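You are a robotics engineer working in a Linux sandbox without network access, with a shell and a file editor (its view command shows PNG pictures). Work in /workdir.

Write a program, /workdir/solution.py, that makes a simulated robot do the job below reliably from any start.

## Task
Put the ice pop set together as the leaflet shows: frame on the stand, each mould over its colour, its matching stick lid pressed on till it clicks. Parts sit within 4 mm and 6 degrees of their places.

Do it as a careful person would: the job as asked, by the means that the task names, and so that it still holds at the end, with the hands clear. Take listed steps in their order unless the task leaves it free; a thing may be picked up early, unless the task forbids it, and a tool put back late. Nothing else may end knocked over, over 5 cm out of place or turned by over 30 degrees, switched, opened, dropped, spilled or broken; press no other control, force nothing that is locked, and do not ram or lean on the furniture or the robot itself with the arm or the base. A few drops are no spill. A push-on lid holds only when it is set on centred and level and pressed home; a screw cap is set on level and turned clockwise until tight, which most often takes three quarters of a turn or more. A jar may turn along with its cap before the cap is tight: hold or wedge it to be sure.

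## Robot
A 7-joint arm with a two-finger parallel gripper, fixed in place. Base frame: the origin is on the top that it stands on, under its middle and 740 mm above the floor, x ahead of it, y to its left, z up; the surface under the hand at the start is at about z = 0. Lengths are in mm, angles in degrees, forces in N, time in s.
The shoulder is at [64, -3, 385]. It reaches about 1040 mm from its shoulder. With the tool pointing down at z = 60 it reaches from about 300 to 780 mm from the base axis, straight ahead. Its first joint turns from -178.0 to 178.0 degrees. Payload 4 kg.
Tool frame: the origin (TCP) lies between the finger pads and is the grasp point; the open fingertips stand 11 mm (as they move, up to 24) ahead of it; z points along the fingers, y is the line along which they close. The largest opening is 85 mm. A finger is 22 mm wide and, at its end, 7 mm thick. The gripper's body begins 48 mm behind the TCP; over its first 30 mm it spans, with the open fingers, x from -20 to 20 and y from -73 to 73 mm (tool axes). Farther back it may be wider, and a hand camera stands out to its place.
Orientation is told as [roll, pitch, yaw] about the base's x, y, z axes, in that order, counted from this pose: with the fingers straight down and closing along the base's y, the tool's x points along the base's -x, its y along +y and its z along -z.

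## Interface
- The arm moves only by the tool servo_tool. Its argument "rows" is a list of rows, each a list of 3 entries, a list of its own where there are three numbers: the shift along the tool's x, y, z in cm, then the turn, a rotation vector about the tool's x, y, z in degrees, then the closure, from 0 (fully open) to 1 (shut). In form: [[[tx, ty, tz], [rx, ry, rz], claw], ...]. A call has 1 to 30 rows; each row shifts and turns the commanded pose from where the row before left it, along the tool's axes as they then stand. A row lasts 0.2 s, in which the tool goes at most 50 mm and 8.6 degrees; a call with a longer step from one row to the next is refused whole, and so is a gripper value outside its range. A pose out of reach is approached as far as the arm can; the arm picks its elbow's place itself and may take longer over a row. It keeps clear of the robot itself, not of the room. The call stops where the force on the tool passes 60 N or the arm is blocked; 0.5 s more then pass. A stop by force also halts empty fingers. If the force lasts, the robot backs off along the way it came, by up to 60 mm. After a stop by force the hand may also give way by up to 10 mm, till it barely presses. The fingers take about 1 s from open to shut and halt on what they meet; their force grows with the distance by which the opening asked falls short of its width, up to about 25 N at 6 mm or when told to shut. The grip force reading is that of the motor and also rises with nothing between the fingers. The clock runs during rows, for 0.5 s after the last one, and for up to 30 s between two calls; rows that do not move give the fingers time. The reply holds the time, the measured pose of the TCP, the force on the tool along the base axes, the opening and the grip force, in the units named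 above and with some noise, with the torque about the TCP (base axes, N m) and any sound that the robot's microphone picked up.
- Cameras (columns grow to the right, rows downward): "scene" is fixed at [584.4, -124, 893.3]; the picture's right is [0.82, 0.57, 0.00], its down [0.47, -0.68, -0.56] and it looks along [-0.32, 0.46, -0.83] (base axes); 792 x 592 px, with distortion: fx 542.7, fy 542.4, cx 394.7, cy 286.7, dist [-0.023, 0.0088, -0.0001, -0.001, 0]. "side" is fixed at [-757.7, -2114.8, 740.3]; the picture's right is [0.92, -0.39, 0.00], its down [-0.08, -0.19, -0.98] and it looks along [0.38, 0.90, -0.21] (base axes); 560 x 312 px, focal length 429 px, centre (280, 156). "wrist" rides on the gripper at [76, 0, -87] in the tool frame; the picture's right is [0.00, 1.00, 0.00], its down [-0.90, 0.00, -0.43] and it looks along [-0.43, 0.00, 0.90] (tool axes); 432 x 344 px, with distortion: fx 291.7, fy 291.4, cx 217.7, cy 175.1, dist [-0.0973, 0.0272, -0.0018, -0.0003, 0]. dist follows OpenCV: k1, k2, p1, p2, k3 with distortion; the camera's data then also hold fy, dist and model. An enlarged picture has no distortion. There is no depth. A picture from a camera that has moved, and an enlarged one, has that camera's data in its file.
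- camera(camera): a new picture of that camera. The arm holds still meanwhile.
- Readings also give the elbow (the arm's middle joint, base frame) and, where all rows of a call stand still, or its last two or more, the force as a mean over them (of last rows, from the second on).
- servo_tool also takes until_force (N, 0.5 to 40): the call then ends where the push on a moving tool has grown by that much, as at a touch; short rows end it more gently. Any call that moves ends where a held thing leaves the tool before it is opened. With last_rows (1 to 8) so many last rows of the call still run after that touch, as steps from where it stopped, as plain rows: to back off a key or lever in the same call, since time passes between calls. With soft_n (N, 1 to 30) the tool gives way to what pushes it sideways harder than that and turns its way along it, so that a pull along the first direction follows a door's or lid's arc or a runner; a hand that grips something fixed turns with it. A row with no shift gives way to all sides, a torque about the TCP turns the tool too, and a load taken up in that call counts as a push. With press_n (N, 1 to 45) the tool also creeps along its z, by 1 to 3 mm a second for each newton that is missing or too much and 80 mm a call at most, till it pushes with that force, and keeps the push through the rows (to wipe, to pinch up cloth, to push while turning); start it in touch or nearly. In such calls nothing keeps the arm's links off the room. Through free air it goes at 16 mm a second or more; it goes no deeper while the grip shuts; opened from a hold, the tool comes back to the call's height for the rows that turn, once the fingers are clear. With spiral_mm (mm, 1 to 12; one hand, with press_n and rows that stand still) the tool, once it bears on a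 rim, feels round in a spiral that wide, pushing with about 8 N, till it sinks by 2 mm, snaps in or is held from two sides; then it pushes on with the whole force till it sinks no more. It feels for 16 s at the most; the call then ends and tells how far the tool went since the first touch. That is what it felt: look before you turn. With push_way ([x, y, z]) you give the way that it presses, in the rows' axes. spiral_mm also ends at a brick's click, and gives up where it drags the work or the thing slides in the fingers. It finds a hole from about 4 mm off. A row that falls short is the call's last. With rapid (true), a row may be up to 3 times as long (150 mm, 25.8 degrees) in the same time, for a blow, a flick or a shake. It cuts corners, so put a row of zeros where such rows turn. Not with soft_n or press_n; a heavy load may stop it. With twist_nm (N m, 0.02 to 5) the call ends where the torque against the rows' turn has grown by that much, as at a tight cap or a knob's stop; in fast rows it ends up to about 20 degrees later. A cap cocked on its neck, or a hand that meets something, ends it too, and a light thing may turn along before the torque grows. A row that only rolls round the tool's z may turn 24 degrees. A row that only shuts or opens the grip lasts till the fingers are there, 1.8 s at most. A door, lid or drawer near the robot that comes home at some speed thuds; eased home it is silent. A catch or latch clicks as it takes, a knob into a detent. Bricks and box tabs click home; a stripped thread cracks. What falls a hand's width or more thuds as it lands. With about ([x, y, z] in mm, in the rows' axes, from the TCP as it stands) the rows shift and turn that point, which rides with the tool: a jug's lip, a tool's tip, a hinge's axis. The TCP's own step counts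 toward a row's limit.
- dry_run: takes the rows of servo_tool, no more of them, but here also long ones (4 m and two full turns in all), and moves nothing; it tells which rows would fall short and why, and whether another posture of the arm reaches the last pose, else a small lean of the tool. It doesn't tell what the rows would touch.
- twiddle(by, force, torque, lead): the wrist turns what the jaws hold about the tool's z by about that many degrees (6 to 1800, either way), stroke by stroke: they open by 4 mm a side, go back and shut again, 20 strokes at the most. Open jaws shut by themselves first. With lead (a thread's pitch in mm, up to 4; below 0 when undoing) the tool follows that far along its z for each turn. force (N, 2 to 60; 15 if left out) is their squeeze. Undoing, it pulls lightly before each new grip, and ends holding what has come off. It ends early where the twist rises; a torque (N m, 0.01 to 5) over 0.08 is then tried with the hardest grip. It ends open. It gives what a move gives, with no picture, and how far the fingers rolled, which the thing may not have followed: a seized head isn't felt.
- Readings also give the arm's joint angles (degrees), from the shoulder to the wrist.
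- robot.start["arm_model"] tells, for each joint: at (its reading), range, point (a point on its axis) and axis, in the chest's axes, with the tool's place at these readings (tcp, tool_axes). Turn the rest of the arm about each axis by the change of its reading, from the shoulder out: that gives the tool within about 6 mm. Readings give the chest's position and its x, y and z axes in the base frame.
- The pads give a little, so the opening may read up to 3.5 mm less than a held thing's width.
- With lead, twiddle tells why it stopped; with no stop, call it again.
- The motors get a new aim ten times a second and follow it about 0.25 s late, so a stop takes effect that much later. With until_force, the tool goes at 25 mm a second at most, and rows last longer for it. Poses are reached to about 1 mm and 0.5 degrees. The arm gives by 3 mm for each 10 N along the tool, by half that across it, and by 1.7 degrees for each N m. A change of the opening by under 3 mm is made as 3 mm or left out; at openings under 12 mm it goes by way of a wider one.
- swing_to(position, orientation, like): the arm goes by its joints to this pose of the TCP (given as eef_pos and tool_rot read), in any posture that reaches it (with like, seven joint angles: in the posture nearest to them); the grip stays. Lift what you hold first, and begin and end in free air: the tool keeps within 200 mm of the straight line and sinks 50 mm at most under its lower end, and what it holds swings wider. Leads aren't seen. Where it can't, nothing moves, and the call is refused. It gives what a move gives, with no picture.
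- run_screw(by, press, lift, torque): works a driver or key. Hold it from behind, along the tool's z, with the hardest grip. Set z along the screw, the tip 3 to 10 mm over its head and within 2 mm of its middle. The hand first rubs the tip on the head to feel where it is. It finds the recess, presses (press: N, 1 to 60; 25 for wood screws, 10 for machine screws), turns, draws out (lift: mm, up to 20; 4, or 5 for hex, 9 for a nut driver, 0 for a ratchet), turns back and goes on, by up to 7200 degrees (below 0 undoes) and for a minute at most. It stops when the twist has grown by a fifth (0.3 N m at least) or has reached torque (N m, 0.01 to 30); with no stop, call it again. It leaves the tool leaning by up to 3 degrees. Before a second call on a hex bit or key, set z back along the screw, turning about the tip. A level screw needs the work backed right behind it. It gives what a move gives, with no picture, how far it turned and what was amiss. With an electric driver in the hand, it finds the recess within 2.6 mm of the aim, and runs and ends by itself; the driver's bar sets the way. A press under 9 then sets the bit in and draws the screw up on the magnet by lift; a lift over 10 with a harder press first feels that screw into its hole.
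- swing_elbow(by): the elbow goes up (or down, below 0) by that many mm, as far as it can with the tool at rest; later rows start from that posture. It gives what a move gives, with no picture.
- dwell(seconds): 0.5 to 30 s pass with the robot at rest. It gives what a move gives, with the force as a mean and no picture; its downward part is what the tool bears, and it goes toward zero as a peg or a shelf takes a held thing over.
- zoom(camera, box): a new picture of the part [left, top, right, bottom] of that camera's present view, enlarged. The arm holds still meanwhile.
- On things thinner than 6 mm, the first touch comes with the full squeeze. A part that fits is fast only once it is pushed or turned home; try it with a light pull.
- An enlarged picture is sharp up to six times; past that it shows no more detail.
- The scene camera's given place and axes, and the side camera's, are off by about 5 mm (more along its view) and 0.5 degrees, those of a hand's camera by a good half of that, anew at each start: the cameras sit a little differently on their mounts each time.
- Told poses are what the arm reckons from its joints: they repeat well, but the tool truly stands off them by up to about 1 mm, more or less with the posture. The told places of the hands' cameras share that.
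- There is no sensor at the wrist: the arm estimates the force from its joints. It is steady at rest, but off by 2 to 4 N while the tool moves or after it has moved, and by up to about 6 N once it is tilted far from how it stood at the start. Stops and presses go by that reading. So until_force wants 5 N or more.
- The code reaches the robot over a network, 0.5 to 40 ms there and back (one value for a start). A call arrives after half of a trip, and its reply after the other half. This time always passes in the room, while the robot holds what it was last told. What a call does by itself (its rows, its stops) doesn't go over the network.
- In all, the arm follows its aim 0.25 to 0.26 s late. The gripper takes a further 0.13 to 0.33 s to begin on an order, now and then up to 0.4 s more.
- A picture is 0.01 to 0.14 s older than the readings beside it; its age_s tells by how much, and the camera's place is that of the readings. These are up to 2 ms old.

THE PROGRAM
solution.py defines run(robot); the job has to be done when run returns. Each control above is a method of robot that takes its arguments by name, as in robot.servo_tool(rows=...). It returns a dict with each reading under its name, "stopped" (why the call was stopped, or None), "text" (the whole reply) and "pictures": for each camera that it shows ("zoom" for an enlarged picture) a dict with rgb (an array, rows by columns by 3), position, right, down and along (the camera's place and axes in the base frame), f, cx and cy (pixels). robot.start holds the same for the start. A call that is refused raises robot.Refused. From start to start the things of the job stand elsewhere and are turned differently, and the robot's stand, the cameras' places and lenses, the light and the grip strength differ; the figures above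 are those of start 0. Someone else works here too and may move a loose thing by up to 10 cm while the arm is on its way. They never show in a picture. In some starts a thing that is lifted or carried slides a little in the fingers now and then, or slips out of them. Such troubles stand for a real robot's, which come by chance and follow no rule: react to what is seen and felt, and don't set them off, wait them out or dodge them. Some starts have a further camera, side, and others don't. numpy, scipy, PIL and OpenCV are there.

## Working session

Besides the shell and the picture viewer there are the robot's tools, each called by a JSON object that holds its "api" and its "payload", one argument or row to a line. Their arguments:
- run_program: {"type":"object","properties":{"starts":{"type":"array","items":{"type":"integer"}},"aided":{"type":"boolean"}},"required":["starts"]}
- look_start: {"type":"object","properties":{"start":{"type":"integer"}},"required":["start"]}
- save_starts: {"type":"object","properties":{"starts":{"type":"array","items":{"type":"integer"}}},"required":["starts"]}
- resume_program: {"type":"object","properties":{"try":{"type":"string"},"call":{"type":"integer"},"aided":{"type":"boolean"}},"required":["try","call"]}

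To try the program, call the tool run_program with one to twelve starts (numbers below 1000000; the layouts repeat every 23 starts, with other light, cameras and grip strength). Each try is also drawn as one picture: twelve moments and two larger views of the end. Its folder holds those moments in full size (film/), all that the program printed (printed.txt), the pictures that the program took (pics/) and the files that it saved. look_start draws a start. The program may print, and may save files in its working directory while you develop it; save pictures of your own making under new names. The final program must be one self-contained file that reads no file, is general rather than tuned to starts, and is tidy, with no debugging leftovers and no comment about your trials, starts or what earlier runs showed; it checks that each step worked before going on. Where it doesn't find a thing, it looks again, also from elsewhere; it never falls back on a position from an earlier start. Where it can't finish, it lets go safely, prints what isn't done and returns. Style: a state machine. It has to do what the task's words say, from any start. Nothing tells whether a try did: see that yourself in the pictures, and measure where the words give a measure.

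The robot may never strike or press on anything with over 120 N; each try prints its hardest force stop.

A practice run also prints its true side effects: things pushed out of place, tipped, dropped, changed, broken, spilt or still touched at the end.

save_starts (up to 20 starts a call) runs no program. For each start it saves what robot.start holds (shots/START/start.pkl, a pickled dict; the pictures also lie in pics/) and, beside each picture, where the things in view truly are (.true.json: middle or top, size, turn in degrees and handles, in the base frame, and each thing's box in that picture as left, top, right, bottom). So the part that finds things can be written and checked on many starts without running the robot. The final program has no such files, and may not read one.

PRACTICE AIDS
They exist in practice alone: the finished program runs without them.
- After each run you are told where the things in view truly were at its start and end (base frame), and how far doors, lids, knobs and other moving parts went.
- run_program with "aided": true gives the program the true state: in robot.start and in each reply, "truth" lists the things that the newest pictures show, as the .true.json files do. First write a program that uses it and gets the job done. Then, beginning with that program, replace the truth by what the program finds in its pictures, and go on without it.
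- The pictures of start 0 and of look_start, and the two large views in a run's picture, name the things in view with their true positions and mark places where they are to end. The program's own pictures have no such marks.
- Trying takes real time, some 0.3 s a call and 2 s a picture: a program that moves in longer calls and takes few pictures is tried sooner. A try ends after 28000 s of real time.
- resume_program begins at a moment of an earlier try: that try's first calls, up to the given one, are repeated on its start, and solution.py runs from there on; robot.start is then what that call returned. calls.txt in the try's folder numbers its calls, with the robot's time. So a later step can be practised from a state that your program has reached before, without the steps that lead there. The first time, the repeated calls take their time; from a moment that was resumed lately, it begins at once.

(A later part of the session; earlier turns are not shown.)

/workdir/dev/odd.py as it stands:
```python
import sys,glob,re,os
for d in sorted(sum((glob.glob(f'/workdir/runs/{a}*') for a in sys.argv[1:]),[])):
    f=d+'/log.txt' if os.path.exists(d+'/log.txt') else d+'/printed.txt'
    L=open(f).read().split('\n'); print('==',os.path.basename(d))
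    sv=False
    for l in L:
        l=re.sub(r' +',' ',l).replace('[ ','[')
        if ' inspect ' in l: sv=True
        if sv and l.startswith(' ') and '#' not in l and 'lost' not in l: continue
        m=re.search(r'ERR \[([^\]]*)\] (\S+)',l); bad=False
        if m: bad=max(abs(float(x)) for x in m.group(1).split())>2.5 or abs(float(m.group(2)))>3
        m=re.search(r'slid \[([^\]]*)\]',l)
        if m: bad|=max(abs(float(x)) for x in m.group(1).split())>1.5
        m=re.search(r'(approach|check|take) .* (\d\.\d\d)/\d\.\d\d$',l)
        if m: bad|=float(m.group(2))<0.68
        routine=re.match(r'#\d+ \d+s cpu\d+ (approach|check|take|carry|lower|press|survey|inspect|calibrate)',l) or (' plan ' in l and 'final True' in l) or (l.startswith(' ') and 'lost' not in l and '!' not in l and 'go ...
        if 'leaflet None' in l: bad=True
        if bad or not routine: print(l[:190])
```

```bash
cd /workdir; for s in 2 16 4 5; do python dev/odd.py 012_start$s | awk '/INJECTED/{f=1} f||/==/' | cut -c1-175; done
```

```text
== 012_start2
carry: INJECTED drop of orange lid at row 4 of 12
#198 258s cpu1 choose orange lid [306.7 206.8 33.2] y-86.4 t107.1 ERR [-0.3 -0.2 0.2] -0.4 tilt 107 0.28/0.96 0.07/0.63 0.87/1.00
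#198 258s cpu6 plan orange lid w12 lean105 open26 c125 final False [375. 477. 29.]
#221 294s cpu1 choose orange lid [374.1 489.7 33.1] y-0.1 t107.1 ERR [0.1 -0.3 0.1] -0.1 tilt 107 0.14/1.00 0.92/1.00 0.90/1.00
#221 294s cpu0 plan orange lid w26 lean75 open48 c98 final False [261. 371. 120.]
#244 328s cpu1 choose orange lid [260.7 370.6 94.8] y89.8 t0.1 ERR [-0.3 -0.4 -0.2] -0.2 tilt 0 0.23/0.65 0.24/0.59 0.83/0.78
#255 341s cpu0 carry slid [-0.5 -0. 1.7 0.1 -0.2 0. ] [261.2 370.6 164.5] y90.1 t0.1 ERR [0.2 -0.4 -2.5] 0.1 tilt 0 0.90/0.47 0.94/0.25
 #272 ! {'heard': 'thud'} [281.4, 372.1, 260.2] [-0.4, -0.5, 1.3] 26.0
carry: INJECTED drop of red lid at row 10 of 17
#283 376s cpu1 choose red lid [317.7 355.5 40.3] y-160.2 t106.9 ERR [-0.3 0.5 3.3] 1.8 tilt 103 0.19/0.96 0.00/0.42 0.61/1.00
#283 376s cpu5 plan red lid w12 lean135 open34 c121 final False [381. 479. 29.]
approach: the red lid is not where it was
 #294 ! {'out of reach, approached as far as the arm can': "row 8 (row 8: the arm would meet the robot's body; short by 3.0 mm and 3.0 degrees)"} [222.2, 344.9, 161.7] [-1.8, 
 #295 ! move off [2.3 2.2 1.5] 2.9 joints [115.6, 41.4, 27.9, 131.5, 70.0, 22.1, -165.8] F [-1.76 0.42 0.77]
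choose: the arm did not get to its pose
#304 408s cpu1 choose red lid [318.6 355.8 40.4] y-157.9 t107.0 ERR [0.6 0.8 3.4] 4.1 tilt 103 0.18/1.00 0.87/1.00 0.56/1.00
#304 408s cpu3 plan red lid w12 lean135 open34 c116 final False [381. 479. 29.]
approach: the red lid is not where it was
#316 426s cpu1 choose red lid [317.7 355.8 40.5] y-159.5 t107.0 ERR [-0.3 0.8 3.5] 2.5 tilt 103 0.14/1.00 0.88/1.00 0.56/1.00
#316 426s cpu6 plan red lid w12 lean135 open34 c119 final False [381. 479. 29.]
 #317 ! {'out of reach, approached as far as the arm can': "row 1 (row 1: the arm would meet the robot's body; short by 8.0 mm and 0.0 degrees)"} [220.8, 342.8, 169.8] [-1.7, 
 #318 ! move off [1.1 -0.1 -6.8] 0.8 joints [111.7, 39.0, 21.1, 132.5, 75.1, 27.5, -172.7] F [-1.75 -1.05 -1.96]
approach: the arm did not get to its pose
 #319 ! {'out of reach, approached as far as the arm can': "row 1 (row 1: the arm would meet the robot's body; short by 10.0 mm and 0.0 degrees)"} [220.9, 342.7, 169.8] [-1.8,
 #320 ! move off [-0.1 0. -10.2] 0.0 joints [111.7, 39.0, 21.1, 132.5, 75.1, 27.5, -172.7] F [-1.75 -1.06 -1.96]
recover: the arm did not get to its pose
 #321 ! {'out of reach, approached as far as the arm can': "row 1 (row 1: the arm would meet the robot's body; short by 10.0 mm and 0.0 degrees)"} [220.9, 342.7, 169.8] [-1.7,
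 #322 ! move off [0. 0. -10.2] 0.0 joints [111.7, 39.0, 21.1, 132.5, 75.1, 27.5, -172.7] F [-1.76 -1.04 -1.99]
recover: the arm did not get to its pose
 #323 ! {'out of reach, approached as far as the arm can': "row 1 (row 1: the arm would meet the robot's body; short by 10.0 mm and 0.0 degrees)"} [220.9, 342.7, 169.8] [-1.8,
 #324 ! move off [0. 0. -10.2] 0.0 joints [111.7, 39.0, 21.1, 132.5, 75.1, 27.5, -172.7] F [-1.74 -1.06 -2.01]
recover: the arm did not get to its pose
 #325 ! {'out of reach, approached as far as the arm can': "row 1 (row 1: the arm would meet the robot's body; short by 10.0 mm and 0.0 degrees)"} [220.9, 342.7, 169.8] [-1.7,
 #326 ! move off [0.1 0. -10.2] 0.0 joints [111.7, 39.0, 21.1, 132.5, 75.1, 27.5, -172.7] F [-1.72 -1.07 -2.04]
recover: the arm did not get to its pose
 #327 ! {'out of reach, approached as far as the arm can': "row 1 (row 1: the arm would meet the robot's body; short by 10.0 mm and 0.0 degrees)"} [220.8, 342.7, 169.8] [-1.7,
 #328 ! move off [0. 0. -10.2] 0.0 joints [111.7, 39.0, 21.1, 132.5, 75.1, 27.5, -172.7] F [-1.74 -1.07 -2.08]
recover: the arm did not get to its pose
 #329 ! {'out of reach, approached as far as the arm can': "row 1 (row 1: the arm would meet the robot's body; short by 10.0 mm and 0.0 degrees)"} [220.8, 342.7, 169.8] [-1.8,
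 #330 ! move off [0. 0. -10.2] 0.0 joints [111.7, 39.0, 21.1, 132.5, 75.1, 27.5, -172.7] F [-1.74 -1.12 -2.09]
recover: the arm did not get to its pose
 #331 ! {'out of reach, approached as far as the arm can': "row 1 (row 1: the arm would meet the robot's body; short by 10.0 mm and 0.0 degrees)"} [220.8, 342.7, 169.8] [-1.7,
 #332 ! move off [-0.1 0. -10.2] 0.0 joints [111.7, 39.0, 21.1, 132.5, 75.1, 27.5, -172.7] F [-1.72 -1.13 -2.07]
recover: the arm did not get to its pose
 #333 ! {'out of reach, approached as far as the arm can': "row 1 (row 1: the arm would meet the robot's body; short by 10.0 mm and 0.0 degrees)"} [220.9, 342.7, 169.8] [-1.7,
 #334 ! move off [0. 0. -10.2] 0.0 joints [111.7, 39.0, 21.1, 132.5, 75.1, 27.5, -172.7] F [-1.7 -1.11 -2.07]
recover: the arm did not get to its pose
 #335 ! {'out of reach, approached as far as the arm can': "row 1 (row 1: the arm would meet the robot's body; short by 10.0 mm and 0.0 degrees)"} [220.8, 342.7, 169.8] [-1.7,
 #336 ! move off [0. 0. -10.2] 0.0 joints [111.7, 39.0, 21.1, 132.5, 75.1, 27.5, -172.7] F [-1.67 -1.09 -2.07]
recover: the arm did not get to its pose
 #337 ! {'out of reach, approached as far as the arm can': "row 1 (row 1: the arm would meet the robot's body; short by 10.0 mm and 0.0 degrees)"} [220.9, 342.7, 169.8] [-1.6,
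 #338 ! move off [0. 0. -10.2] 0.0 joints [111.7, 39.0, 21.1, 132.5, 75.1, 27.5, -172.7] F [-1.62 -1.09 -2.06]
recover: the arm did not get to its pose
 #339 ! {'out of reach, approached as far as the arm can': "row 1 (row 1: the arm would meet the robot's body; short by 10.0 mm and 0.0 degrees)"} [220.8, 342.7, 169.8] [-1.7,
 #340 ! move off [0. 0. -10.2] 0.0 joints [111.7, 39.0, 21.1, 132.5, 75.1, 27.5, -172.7] F [-1.64 -1.06 -2.08]
recover: the arm did not get to its pose
 #341 ! {'out of reach, approached as far as the arm can': "row 1 (row 1: the arm would meet the robot's body; short by 10.0 mm and 0.0 degrees)"} [220.8, 342.7, 169.8] [-1.7,
 #342 ! move off [0. 0. -10.2] 0.0 joints [111.7, 39.0, 21.1, 132.5, 75.1, 27.5, -172.7] F [-1.7 -1.08 -2.08]
recover: the arm did not get to its pose
 #343 ! {'out of reach, approached as far as the arm can': "row 1 (row 1: the arm would meet the robot's body; short by 10.0 mm and 0.0 degrees)"} [220.8, 342.7, 169.8] [-1.7,
 #344 ! move off [0.1 0. -10.2] 0.0 joints [111.7, 39.0, 21.1, 132.5, 75.1, 27.5, -172.7] F [-1.72 -1.05 -2.06]
recover: the arm did not get to its pose
 #345 ! {'out of reach, approached as far as the arm can': "row 1 (row 1: the arm would meet the robot's body; short by 10.0 mm and 0.0 degrees)"} [220.8, 342.7, 169.8] [-1.7,
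 #346 ! move off [-0.1 0. -10.2] 0.0 joints [111.7, 39.0, 21.1, 132.5, 75.1, 27.5, -172.7] F [-1.73 -0.99 -2.07]
recover: the arm did not get to its pose
 #347 ! {'out of reach, approached as far as the arm can': "row 1 (row 1: the arm would meet the robot's body; short by 10.0 mm and 0.0 degrees)"} [220.8, 342.7, 169.8] [-1.8,
 #348 ! move off [0. 0. -10.2] 0.0 joints [111.7, 39.0, 21.1, 132.5, 75.1, 27.5, -172.7] F [-1.74 -0.96 -2.06]
recover: the arm did not get to its pose
 #349 ! {'out of reach, approached as far as the arm can': "row 1 (row 1: the arm would meet the robot's body; short by 10.0 mm and 0.0 degrees)"} [220.8, 342.7, 169.8] [-1.7,
 #350 ! move off [0. 0. -10.2] 0.0 joints [111.7, 39.0, 21.1, 132.5, 75.1, 27.5, -172.7] F [-1.72 -0.96 -2.04]
recover: the arm did not get to its pose
 #351 ! {'out of reach, approached as far as the arm can': "row 1 (row 1: the arm would meet the robot's body; short by 10.0 mm and 0.0 degrees)"} [220.8, 342.7, 169.8] [-1.7,
 #352 ! move off [0.1 0. -10.2] 0.0 joints [111.7, 39.0, 21.1, 132.5, 75.1, 27.5, -172.7] F [-1.71 -0.98 -2.04]
recover: the arm did not get to its pose
 #353 ! {'out of reach, approached as far as the arm can': "row 1 (row 1: the arm would meet the robot's body; short by 10.0 mm and 0.0 degrees)"} [220.8, 342.7, 169.8] [-1.7,
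 #354 ! move off [-0.1 0. -10.2] 0.0 joints [111.7, 39.0, 21.1, 132.5, 75.1, 27.5, -172.7] F [-1.7 -0.97 -2.02]
recover: the arm did not get to its pose
 #355 ! {'out of reach, approached as far as the arm can': "row 1 (row 1: the arm would meet the robot's body; short by 10.0 mm and 0.0 degrees)"} [220.8, 342.7, 169.8] [-1.7,
 #356 ! move off [0.1 0. -10.2] 0.0 joints [111.7, 39.0, 21.1, 132.5, 75.1, 27.5, -172.7] F [-1.69 -0.95 -2.01]
recover: the arm did not get to its pose
 #357 ! {'out of reach, approached as far as the arm can': "row 1 (row 1: the arm would meet the robot's body; short by 10.0 mm and 0.0 degrees)"} [220.8, 342.7, 169.8] [-1.8,
 #358 ! move off [-0.1 0. -10.2] 0.0 joints [111.7, 39.0, 21.1, 132.5, 75.1, 27.5, -172.7] F [-1.7 -0.93 -2.01]
recover: the arm did not get to its pose
 #359 ! {'out of reach, approached as far as the arm can': "row 1 (row 1: the arm would meet the robot's body; short by 10.0 mm and 0.0 degrees)"} [220.8, 342.7, 169.8] [-1.7,
 #360 ! move off [0. 0. -10.2] 0.0 joints [111.7, 39.0, 21.1, 132.5, 75.1, 27.5, -172.7] F [-1.72 -0.88 -2.03]
recover: the arm did not get to its pose
 #361 ! {'out of reach, approached as far as the arm can': "row 1 (row 1: the arm would meet the robot's body; short by 10.0 mm and 0.0 degrees)"} [220.8, 342.7, 169.8] [-1.7,
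 #362 ! move off [0. 0. -10.2] 0.0 joints [111.7, 39.0, 21.1, 132.5, 75.1, 27.5, -172.7] F [-1.75 -0.86 -2.1 ]
recover: the arm did not get to its pose
 #363 ! {'out of reach, approached as far as the arm can': "row 1 (row 1: the arm would meet the robot's body; short by 10.0 mm and 0.0 degrees)"} [220.8, 342.7, 169.8] [-1.7,
 #364 ! move off [0.1 0. -10.2] 0.0 joints [111.7, 39.0, 21.1, 132.5, 75.1, 27.5, -172.7] F [-1.73 -0.83 -2.08]
recover: the arm did not get to its pose
 #365 ! {'out of reach, approached as far as the arm can': "row 1 (row 1: the arm would meet the robot's body; short by 10.0 mm and 0.0 degrees)"} [220.8, 342.7, 169.8] [-1.8,
 #366 ! move off [-0.1 0. -10.2] 0.0 joints [111.7, 39.0, 21.1, 132.5, 75.1, 27.5, -172.7] F [-1.71 -0.79 -2.07]
recover: the arm did not get to its pose
 #367 ! {'out of reach, approached as far as the arm can': "row 1 (row 1: the arm would meet the robot's body; short by 10.0 mm and 0.0 degrees)"} [220.8, 342.7, 169.8] [-1.7,
 #368 ! move off [0. 0. -10.2] 0.0 joints [111.7, 39.0, 21.1, 132.5, 75.1, 27.5, -172.7] F [-1.74 -0.79 -2.11]
recover: the arm did not get to its pose
 #369 ! {'out of reach, approached as far as the arm can': "row 1 (row 1: the arm would meet the robot's body; short by 10.0 mm and 0.0 degrees)"} [220.9, 342.7, 169.8] [-1.7,
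 #370 ! move off [0.1 0. -10.2] 0.0 joints [111.7, 39.0, 21.1, 132.5, 75.1, 27.5, -172.7] F [-1.74 -0.75 -2.1 ]
recover: the arm did not get to its pose
 #371 ! {'out of reach, approached as far as the arm can': "row 1 (row 1: the arm would meet the robot's body; short by 10.0 mm and 0.0 degrees)"} [220.8, 342.7, 169.8] [-1.8,
 #372 ! move off [-0.1 0. -10.2] 0.0 joints [111.7, 39.0, 21.1, 132.5, 75.1, 27.5, -172.7] F [-1.77 -0.74 -2.1 ]
recover: the arm did not get to its pose
 #373 ! {'out of reach, approached as far as the arm can': "row 1 (row 1: the arm would meet the robot's body; short by 10.0 mm and 0.0 degrees)"} [220.9, 342.7, 169.8] [-1.8,
 #374 ! move off [0. 0. -10.2] 0.0 joints [111.7, 39.0, 21.1, 132.5, 75.1, 27.5, -172.7] F [-1.76 -0.74 -2.07]
recover: the arm did not get to its pose
 #375 ! {'out of reach, approached as far as the arm can': "row 1 (row 1: the arm would meet the robot's body; short by 10.0 mm and 0.0 degrees)"} [220.8, 342.7, 169.8] [-1.8,
 #376 ! move off [0. 0. -10.2] 0.0 joints [111.7, 39.0, 21.1, 132.5, 75.1, 27.5, -172.7] F [-1.82 -0.74 -2.07]
recover: the arm did not get to its pose
 #377 ! {'out of reach, approached as far as the arm can': "row 1 (row 1: the arm would meet the robot's body; short by 10.0 mm and 0.0 degrees)"} [220.8, 342.7, 169.8] [-1.8,
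 #378 ! move off [0.1 0. -10.2] 0.0 joints [111.7, 39.0, 21.1, 132.5, 75.1, 27.5, -172.7] F [-1.81 -0.74 -2.06]
recover: the arm did not get to its pose
 #379 ! {'out of reach, approached as far as the arm can': "row 1 (row 1: the arm would meet the robot's body; short by 10.0 mm and 0.0 degrees)"} [220.9, 342.7, 169.8] [-1.8,
 #380 ! move off [-0.1 0. -10.2] 0.0 joints [111.7, 39.0, 21.1, 132.5, 75.1, 27.5, -172.7] F [-1.81 -0.76 -2.09]
recover: the arm did not get to its pose
 #381 ! {'out of reach, approached as far as the arm can': "row 1 (row 1: the arm would meet the robot's body; short by 10.0 mm and 0.0 degrees)"} [220.8, 342.7, 169.8] [-1.8,
 #382 ! move off [0. 0. -10.2] 0.0 joints [111.7, 39.0, 21.1, 132.5, 75.1, 27.5, -172.7] F [-1.8 -0.79 -2.1 ]
recover: the arm did not get to its pose
 #383 ! {'out of reach, approached as far as the arm can': "row 1 (row 1: the arm would meet the robot's body; short by 10.0 mm and 0.0 degrees)"} [220.8, 342.7, 169.8] [-1.8,
 #384 ! move off [0.1 0. -10.2] 0.0 joints [111.7, 39.0, 21.1, 132.5, 75.1, 27.5, -172.7] F [-1.74 -0.78 -2.09]
recover: the arm did not get to its pose
 #385 ! {'out of reach, approached as far as the arm can': "row 1 (row 1: the arm would meet the robot's body; short by 10.0 mm and 0.0 degrees)"} [220.8, 342.7, 169.8] [-1.7,
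 #386 ! move off [-0.1 0. -10.2] 0.0 joints [111.7, 39.0, 21.1, 132.5, 75.1, 27.5, -172.7] F [-1.67 -0.75 -2.1 ]
recover: the arm did not get to its pose
 #387 ! {'out of reach, approached as far as the arm can': "row 1 (row 1: the arm would meet the robot's body; short by 10.0 mm and 0.0 degrees)"} [220.8, 342.7, 169.8] [-1.7,
 #388 ! move off [0.1 0. -10.2] 0.0 joints [111.7, 39.0, 21.1, 132.5, 75.1, 27.5, -172.7] F [-1.68 -0.72 -2.07]
recover: the arm did not get to its pose
 #389 ! {'out of reach, approached as far as the arm can': "row 1 (row 1: the arm would meet the robot's body; short by 10.0 mm and 0.0 degrees)"} [220.9, 342.7, 169.8] [-1.7,
 #390 ! move off [0. 0. -10.2] 0.0 joints [111.7, 39.0, 21.1, 132.5, 75.1, 27.5, -172.7] F [-1.69 -0.72 -2.09]
recover: the arm did not get to its pose
 #391 ! {'out of reach, approached as far as the arm can': "row 1 (row 1: the arm would meet the robot's body; short by 10.0 mm and 0.0 degrees)"} [220.8, 342.7, 169.8] [-1.7,
 #392 ! move off [-0.1 0. -10.2] 0.0 joints [111.7, 39.0, 21.1, 132.5, 75.1, 27.5, -172.7] F [-1.71 -0.76 -2.07]
recover: the arm did not get to its pose
 #393 ! {'out of reach, approached as far as the arm can': "row 1 (row 1: the arm would meet the robot's body; short by 10.0 mm and 0.0 degrees)"} [220.9, 342.7, 169.8] [-1.7,
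 #394 ! move off [0.1 0. -10.2] 0.0 joints [111.7, 39.0, 21.1, 132.5, 75.1, 27.5, -172.7] F [-1.69 -0.77 -2.05]
recover: the arm did not get to its pose
 #395 ! {'out of reach, approached as far as the arm can': "row 1 (row 1: the arm would meet the robot's body; short by 10.0 mm and 0.0 degrees)"} [220.9, 342.7, 169.8] [-1.6,
 #396 ! move off [0. 0. -10.2] 0.0 joints [111.7, 39.0, 21.1, 132.5, 75.1, 27.5, -172.7] F [-1.69 -0.73 -2.06]
< truncated lines 142-152 >
...reach, approached as far as the arm can': "row 1 (row 1: the arm would meet the robot's body; short by 10.0 mm and 0.0 degrees)"} [220.8, 342.7, 169.8] [-1.7,
 #404 ! move off [0. 0. -10.2] 0.0 joints [111.7, 39.0, 21.1, 132.5, 75.1, 27.5, -172.7] F [-1.68 -0.79 -2.06]
recover: the arm did not get to its pose
 #405 ! {'out of reach, approached as far as the arm can': "row 1 (row 1: the arm would meet the robot's body; short by 10.0 mm and 0.0 degrees)"} [220.8, 342.7, 169.8] [-1.6,
 #406 ! move off [0. 0. -10.2] 0.0 joints [111.7, 39.0, 21.1, 132.5, 75.1, 27.5, -172.7] F [-1.66 -0.78 -2.05]
recover: the arm did not get to its pose
 #407 ! {'out of reach, approached as far as the arm can': "row 1 (row 1: the arm would meet the robot's body; short by 10.0 mm and 0.0 degrees)"} [220.9, 342.7, 169.8] [-1.7,
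 #408 ! move off [0.1 0. -10.2] 0.0 joints [111.7, 39.0, 21.1, 132.5, 75.1, 27.5, -172.7] F [-1.66 -0.73 -2.01]
recover: the arm did not get to its pose
 #409 ! {'out of reach, approached as far as the arm can': "row 1 (row 1: the arm would meet the robot's body; short by 10.0 mm and 0.0 degrees)"} [220.8, 342.7, 169.8] [-1.6,
 #410 ! move off [-0.1 0. -10.2] 0.0 joints [111.7, 39.0, 21.1, 132.5, 75.1, 27.5, -172.7] F [-1.63 -0.71 -2.03]
recover: the arm did not get to its pose
 #411 ! {'out of reach, approached as far as the arm can': "row 1 (row 1: the arm would meet the robot's body; short by 10.0 mm and 0.0 degrees)"} [220.9, 342.7, 169.8] [-1.6,
 #412 ! move off [0. 0. -10.2] 0.0 joints [111.7, 39.0, 21.1, 132.5, 75.1, 27.5, -172.7] F [-1.61 -0.74 -2.02]
recover: the arm did not get to its pose
 #413 ! {'out of reach, approached as far as the arm can': "row 1 (row 1: the arm would meet the robot's body; short by 10.0 mm and 0.0 degrees)"} [220.8, 342.7, 169.8] [-1.6,
 #414 ! move off [0. 0. -10.2] 0.0 joints [111.7, 39.0, 21.1, 132.5, 75.1, 27.5, -172.7] F [-1.59 -0.74 -2. ]
recover: the arm did not get to its pose
 #415 ! {'out of reach, approached as far as the arm can': "row 1 (row 1: the arm would meet the robot's body; short by 10.0 mm and 0.0 degrees)"} [220.8, 342.7, 169.8] [-1.6,
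 #416 ! move off [0.1 0. -10.2] 0.0 joints [111.7, 39.0, 21.1, 132.5, 75.1, 27.5, -172.7] F [-1.57 -0.74 -2.04]
recover: the arm did not get to its pose
 #417 ! {'out of reach, approached as far as the arm can': "row 1 (row 1: the arm would meet the robot's body; short by 10.0 mm and 0.0 degrees)"} [220.8, 342.7, 169.8] [-1.5,
 #418 ! move off [0. 0. -10.2] 0.0 joints [111.7, 39.0, 21.1, 132.5, 75.1, 27.5, -172.7] F [-1.58 -0.73 -2.06]
recover: the arm did not get to its pose
 #419 ! {'out of reach, approached as far as the arm can': "row 1 (row 1: the arm would meet the robot's body; short by 10.0 mm and 0.0 degrees)"} [220.8, 342.7, 169.8] [-1.6,
 #420 ! move off [-0.1 0. -10.2] 0.0 joints [111.7, 39.0, 21.1, 132.5, 75.1, 27.5, -172.7] F [-1.59 -0.75 -2.06]
recover: the arm did not get to its pose
 #421 ! {'out of reach, approached as far as the arm can': "row 1 (row 1: the arm would meet the robot's body; short by 10.0 mm and 0.0 degrees)"} [220.8, 342.7, 169.8] [-1.6,
 #422 ! move off [0. 0. -10.2] 0.0 joints [111.7, 39.0, 21.1, 132.5, 75.1, 27.5, -172.7] F [-1.58 -0.78 -2.05]
recover: the arm did not get to its pose
 #423 ! {'out of reach, approached as far as the arm can': "row 1 (row 1: the arm would meet the robot's body; short by 10.0 mm and 0.0 degrees)"} [220.8, 342.7, 169.8] [-1.6,
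 #424 ! move off [0. 0. -10.2] 0.0 joints [111.7, 39.0, 21.1, 132.5, 75.1, 27.5, -172.7] F [-1.53 -0.8 -2.06]
recover: the arm did not get to its pose
 #425 ! {'out of reach, approached as far as the arm can': "row 1 (row 1: the arm would meet the robot's body; short by 10.0 mm and 0.0 degrees)"} [220.8, 342.7, 169.8] [-1.5,
 #426 ! move off [0. 0. -10.2] 0.0 joints [111.7, 39.0, 21.1, 132.5, 75.1, 27.5, -172.7] F [-1.52 -0.81 -2.07]
recover: the arm did not get to its pose
 #427 ! {'out of reach, approached as far as the arm can': "row 1 (row 1: the arm would meet the robot's body; short by 10.0 mm and 0.0 degrees)"} [220.8, 342.7, 169.8] [-1.5,
 #428 ! move off [0.1 0. -10.2] 0.0 joints [111.7, 39.0, 21.1, 132.5, 75.1, 27.5, -172.7] F [-1.52 -0.83 -2.07]
recover: the arm did not get to its pose
 #429 ! {'out of reach, approached as far as the arm can': "row 1 (row 1: the arm would meet the robot's body; short by 10.0 mm and 0.0 degrees)"} [220.8, 342.7, 169.8] [-1.5,
 #430 ! move off [-0.1 0. -10.2] 0.0 joints [111.7, 39.0, 21.1, 132.5, 75.1, 27.5, -172.7] F [-1.51 -0.84 -2.09]
recover: the arm did not get to its pose
 #431 ! {'out of reach, approached as far as the arm can': "row 1 (row 1: the arm would meet the robot's body; short by 10.0 mm and 0.0 degrees)"} [220.8, 342.7, 169.8] [-1.5,
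 #432 ! move off [0. 0. -10.2] 0.0 joints [111.7, 39.0, 21.1, 132.5, 75.1, 27.5, -172.7] F [-1.52 -0.85 -2.1 ]
recover: the arm did not get to its pose
 #433 ! {'out of reach, approached as far as the arm can': "row 1 (row 1: the arm would meet the robot's body; short by 10.0 mm and 0.0 degrees)"} [220.9, 342.7, 169.8] [-1.5,
 #434 ! move off [0.1 0. -10.2] 0.0 joints [111.7, 39.0, 21.1, 132.5, 75.1, 27.5, -172.7] F [-1.55 -0.82 -2.08]
recover: the arm did not get to its pose
 #435 ! {'out of reach, approached as far as the arm can': "row 1 (row 1: the arm would meet the robot's body; short by 10.0 mm and 0.0 degrees)"} [220.8, 342.7, 169.8] [-1.5,
 #436 ! move off [-0.1 0. -10.2] 0.0 joints [111.7, 39.0, 21.1, 132.5, 75.1, 27.5, -172.7] F [-1.55 -0.81 -2.1 ]
recover: the arm did not get to its pose
 #437 ! {'out of reach, approached as far as the arm can': "row 1 (row 1: the arm would meet the robot's body; short by 10.0 mm and 0.0 degrees)"} [220.8, 342.7, 169.8] [-1.6,
 #438 ! move off [0. 0. -10.2] 0.0 joints [111.7, 39.0, 21.1, 132.5, 75.1, 27.5, -172.7] F [-1.54 -0.83 -2.12]
recover: the arm did not get to its pose
 #439 ! {'out of reach, approached as far as the arm can': "row 1 (row 1: the arm would meet the robot's body; short by 10.0 mm and 0.0 degrees)"} [220.8, 342.7, 169.8] [-1.6,
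 #440 ! move off [0. 0. -10.2] 0.0 joints [111.7, 39.0, 21.1, 132.5, 75.1, 27.5, -172.7] F [-1.57 -0.82 -2.12]
recover: the arm did not get to its pose
 #441 ! {'out of reach, approached as far as the arm can': "row 1 (row 1: the arm would meet the robot's body; short by 10.0 mm and 0.0 degrees)"} [220.9, 342.7, 169.8] [-1.6,
 #442 ! move off [0.1 0. -10.2] 0.0 joints [111.7, 39.0, 21.1, 132.5, 75.1, 27.5, -172.7] F [-1.59 -0.79 -2.12]
recover: the arm did not get to its pose
 #443 ! {'out of reach, approached as far as the arm can': "row 1 (row 1: the arm would meet the robot's body; short by 10.0 mm and 0.0 degrees)"} [220.8, 342.7, 169.8] [-1.6,
 #444 ! move off [0. 0. -10.2] 0.0 joints [111.7, 39.0, 21.1, 132.5, 75.1, 27.5, -172.7] F [-1.61 -0.8 -2.12]
recover: the arm did not get to its pose
 #445 ! {'out of reach, approached as far as the arm can': "row 1 (row 1: the arm would meet the robot's body; short by 10.0 mm and 0.0 degrees)"} [220.9, 342.7, 169.8] [-1.6,
 #446 ! move off [-0.1 0. -10.2] 0.0 joints [111.7, 39.0, 21.1, 132.5, 75.1, 27.5, -172.7] F [-1.61 -0.78 -2.13]
recover: the arm did not get to its pose
 #447 ! {'out of reach, approached as far as the arm can': "row 1 (row 1: the arm would meet the robot's body; short by 10.0 mm and 0.0 degrees)"} [220.8, 342.7, 169.8] [-1.6,
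 #448 ! move off [0.1 0. -10.2] 0.0 joints [111.7, 39.0, 21.1, 132.5, 75.1, 27.5, -172.7] F [-1.61 -0.77 -2.14]
recover: the arm did not get to its pose
 #449 ! {'out of reach, approached as far as the arm can': "row 1 (row 1: the arm would meet the robot's body; short by 10.0 mm and 0.0 degrees)"} [220.8, 342.7, 169.8] [-1.7,
 #450 ! move off [0. 0. -10.2] 0.0 joints [111.7, 39.0, 21.1, 132.5, 75.1, 27.5, -172.7] F [-1.63 -0.79 -2.16]
recover: the arm did not get to its pose
 #451 ! {'out of reach, approached as far as the arm can': "row 1 (row 1: the arm would meet the robot's body; short by 10.0 mm and 0.0 degrees)"} [220.8, 342.7, 169.8] [-1.7,
 #452 ! move off [0. 0. -10.2] 0.0 joints [111.7, 39.0, 21.1, 132.5, 75.1, 27.5, -172.7] F [-1.66 -0.82 -2.17]
recover: the arm did not get to its pose
 #453 ! {'out of reach, approached as far as the arm can': "row 1 (row 1: the arm would meet the robot's body; short by 10.0 mm and 0.0 degrees)"} [220.8, 342.7, 169.8] [-1.7,
 #454 ! move off [0. 0. -10.2] 0.0 joints [111.7, 39.0, 21.1, 132.5, 75.1, 27.5, -172.7] F [-1.66 -0.83 -2.19]
recover: the arm did not get to its pose
 #455 ! {'out of reach, approached as far as the arm can': "row 1 (row 1: the arm would meet the robot's body; short by 10.0 mm and 0.0 degrees)"} [220.8, 342.7, 169.8] [-1.7,
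 #456 ! move off [-0.1 0. -10.2] 0.0 joints [111.7, 39.0, 21.1, 132.5, 75.1, 27.5, -172.7] F [-1.64 -0.84 -2.18]
recover: the arm did not get to its pose
 #457 ! {'out of reach, approached as far as the arm can': "row 1 (row 1: the arm would meet the robot's body; short by 10.0 mm and 0.0 degrees)"} [220.9, 342.7, 169.8] [-1.7,
 #458 ! move off [0.1 0. -10.2] 0.0 joints [111.7, 39.0, 21.1, 132.5, 75.1, 27.5, -172.7] F [-1.66 -0.84 -2.19]
recover: the arm did not get to its pose
 #459 ! {'out of reach, approached as far as the arm can': "row 1 (row 1: the arm would meet the robot's body; short by 10.0 mm and 0.0 degrees)"} [220.9, 342.7, 169.8] [-1.7,
 #460 ! move off [0. 0. -10.2] 0.0 joints [111.7, 39.0, 21.1, 132.5, 75.1, 27.5, -172.7] F [-1.66 -0.83 -2.16]
recover: the arm did not get to its pose
 #461 ! {'out of reach, approached as far as the arm can': "row 1 (row 1: the arm would meet the robot's body; short by 10.0 mm and 0.0 degrees)"} [220.9, 342.7, 169.8] [-1.7,
 #462 ! move off [-0.1 0. -10.2] 0.0 joints [111.7, 39.0, 21.1, 132.5, 75.1, 27.5, -172.7] F [-1.67 -0.85 -2.15]
recover: the arm did not get to its pose
 #463 ! {'out of reach, approached as far as the arm can': "row 1 (row 1: the arm would meet the robot's body; short by 10.0 mm and 0.0 degrees)"} [220.8, 342.7, 169.8] [-1.7,
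 #464 ! move off [0. 0. -10.2] 0.0 joints [111.7, 39.0, 21.1, 132.5, 75.1, 27.5, -172.7] F [-1.7 -0.83 -2.13]
recover: the arm did not get to its pose
Not done: red lid, purple lid, blue lid, green lid
== 012_start16
carry: INJECTED drop of red lid at row 10 of 17
#199 252s cpu1 choose red lid [404.4 299.5 32.9] y171.0 t107.0 ERR [-0.6 -1.5 -0.1] -0.0 tilt 107 0.16/1.00 0.00/0.87 0.83/1.00
#199 252s cpu0 plan red lid w26 lean75 open48 c98 final False [311. 387. 121.]
#206 260s cpu0 take w26.0 bias [0. -0. 0. 0. 0. 0.] 0.59/0.44
 #212 ! {'out of reach, approached as far as the arm can': "row 10 (row 10: the arm would meet the robot's body; short by 5.0 mm and 0.0 degrees)"} [289.4, 386.7, 168.2] [0.7,
 #215 ! move off [0.2 -0.1 31.3] 0.2 joints [108.4, 57.7, 11.4, 116.1, 74.5, 67.1, -170.8] F [1.76 -0.56 2.67]
release: the arm did not get to its pose
#223 287s cpu1 choose red lid [309.6 386.2 95.7] y88.4 t0.2 ERR [-0.4 -0.8 0.7] 0.4 tilt 0 0.37/0.71 0.21/0.68 0.89/0.79
carry: INJECTED drop of purple lid at row 24 of 28
#262 341s cpu2 choose purple lid [253.3 247.2 107.4] y-83.1 t48.6 ERR [-0.7 -0.8 0.4] 0.9 tilt 49 0.79/0.90 0.30/0.55 0.00/0.49
#269 355s cpu0 take w26.0 bias [0. -0. 0. 0. 0. 0.] 0.66/0.24
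#274 364s cpu0 carry slid [1.3 0.2 -0.2 -0.4 -2.5 0.1] [236.9 252.2 166.7] y89.9 t2.4 ERR [-0.1 -0.8 0.7] 0.9 tilt 1 0.88/0.58 0.94/0.44
carry: INJECTED drop of blue lid at row 7 of 12
#307 405s cpu3 choose blue lid [285.6 269.7 97.1] y107.0 t56.7 ERR [-0.4 -1.3 0.1] 1.0 tilt 57 0.42/0.57 0.29/0.91 0.00/0.47
plan: no way to move the blue lid was found
#315 415s cpu1 choose blue lid [285.2 270.3 97.9] y105.6 t56.8 ERR [-0.8 -0.7 0.9] -0.4 tilt 57 0.26/1.00 0.24/0.80 0.71/1.00
plan: no way to move the blue lid was found
#323 426s cpu1 choose blue lid [285.4 269.9 97.5] y105.3 t57.1 ERR [-0.6 -1.1 0.5] -0.7 tilt 57 0.27/0.60 0.14/0.89 0.79/1.00
plan: no way to move the blue lid was found
#331 439s cpu1 choose blue lid [285.8 270.6 97.7] y106.2 t56.4 ERR [-0.2 -0.4 0.7] 0.2 tilt 57 0.31/0.74 0.85/1.00 0.85/1.00
plan: no way to move the blue lid was found
 blue lid lost
Not done: blue lid
== 012_start4
carry: INJECTED drop of red lid at row 7 of 17
#203 272s cpu1 choose red lid [362.2 152.8 60.6] y89.7 t0.5 ERR [0.2 -0.2 -0.4] -0.3 tilt 1 0.19/0.73 0.00/0.97 0.42/1.00
carry: INJECTED drop of purple lid at row 9 of 12
#242 317s cpu1 choose purple lid [185.1 184. 36.3] y-89.6 t133.8 ERR [0.1 0. -0.7] 0.4 tilt 133 0.26/1.00 0.29/1.00 0.00/0.57
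#242 317s cpu6 plan purple lid w12 lean145 open34 c122 final False [431. 429. 29.]
#266 358s cpu1 choose purple lid [423.9 441.8 32.9] y29.7 t107.0 ERR [-0.1 0.8 -0.1] -0.3 tilt 107 0.46/0.99 0.80/1.00 0.78/1.00
#266 358s cpu1 plan purple lid w50 lean40 open72 c117 final False [239. 253. 120.]
#288 392s cpu0 choose purple lid [239.3 252.3 94.9] y-92.5 t0.3 ERR [0.3 0.3 -0.1] -0.5 tilt 0 0.82/0.94
 #312 ! {'heard': 'thud'} [302.0, 141.8, 225.0] [-0.6, -1.8, -1.0] 25.7
carry: INJECTED drop of blue lid at row 2 of 12
#323 431s cpu1 choose blue lid [295.4 84.9 65.7] y90.9 t0.0 ERR [0.4 -0.1 -0.3] -0.1 tilt 0 0.24/0.92 0.00/0.60 0.91/1.00
The ice pop set is put together.
== 012_start5
carry: INJECTED drop of orange lid at row 1 of 29
#178 247s cpu1 choose orange lid [445.6 -15.7 66. ] y89.8 t0.0 ERR [-0.4 -0.7 0. ] -0.2 tilt 0 0.16/1.00 0.06/1.00 0.93/1.00
#210 292s cpu0 carry slid [0.5 -0. 5.5 0. -0.5 0. ] [312. 289.9 160.4] y-90.1 t0.5 ERR [-0. -0.1 0.4] -0.1 tilt 1 0.82/0.33 0.96/0.18
 #227 ! {'heard': 'thud'} [317.3, 85.5, 227.7] [0.8, 0.4, -0.4] 25.6
carry: INJECTED drop of purple lid at row 15 of 29
#238 328s cpu2 choose purple lid [338. 59.9 42. ] y-0.8 t56.1 ERR [0. -0.1 1. ] -0.8 tilt 57 0.24/1.00 0.27/1.00 0.00/0.64
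#238 328s cpu1 plan purple lid w26 lean50 open48 c79 final False [240. 153. 120.]
#249 345s cpu1 carry slid [-0.3 0.1 -0.1 -0. 1.7 0. ] [241.7 152.8 179.4] y90.3 t1.7 ERR [1.7 -0.2 1.4] 0.3 tilt 1 0.86/0.77 0.60/0.80
#260 365s cpu1 choose purple lid [239.9 152.6 95.7] y90.4 t0.4 ERR [-0.1 -0.4 0.7] 0.4 tilt 0 0.21/0.68 0.20/0.72 0.72/1.00
 #300 ! {'heard': 'thud'} [380.9, 169.5, 257.9] [1.5, 0.7, -0.2] 25.6
carry: INJECTED drop of green lid at row 15 of 30
#311 430s cpu1 choose green lid [384.7 201.8 33.1] y164.9 t107.1 ERR [-0.3 -1.2 0.1] -0.1 tilt 107 0.37/0.96 0.00/0.37 0.74/1.00
#311 430s cpu5 plan green lid w26 lean75 open48 c88 final False [431. 328. 28.]
#318 443s cpu0 take w25.9 bias [0. 0. 0. 0. 0. 0.] 0.52/0.43
#323 451s cpu1 carry slid [-2.9 0.2 1.3 -0. 3. -0.1] [423.4 340.6 95.4] y30.2 t74.6 ERR [-1.6 1.6 -1.6] 0.2 tilt 74 0.94/0.54 0.01/0.71
#335 468s cpu1 choose green lid [429.9 332. 33.3] y29.8 t107.1 ERR [-0.1 -1. 0.3] -0.2 tilt 107 0.16/1.00 0.87/1.00 0.83/1.00
#335 468s cpu1 plan green lid w50 lean40 open72 c124 final False [239. 289. 120.]
#357 501s cpu1 choose green lid [239.6 288.3 95.3] y-91.2 t1.3 ERR [0.6 -0.7 0.3] -0.2 tilt 0 0.46/0.82 0.18/0.66 0.75/0.92
The ice pop set is put together.
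```

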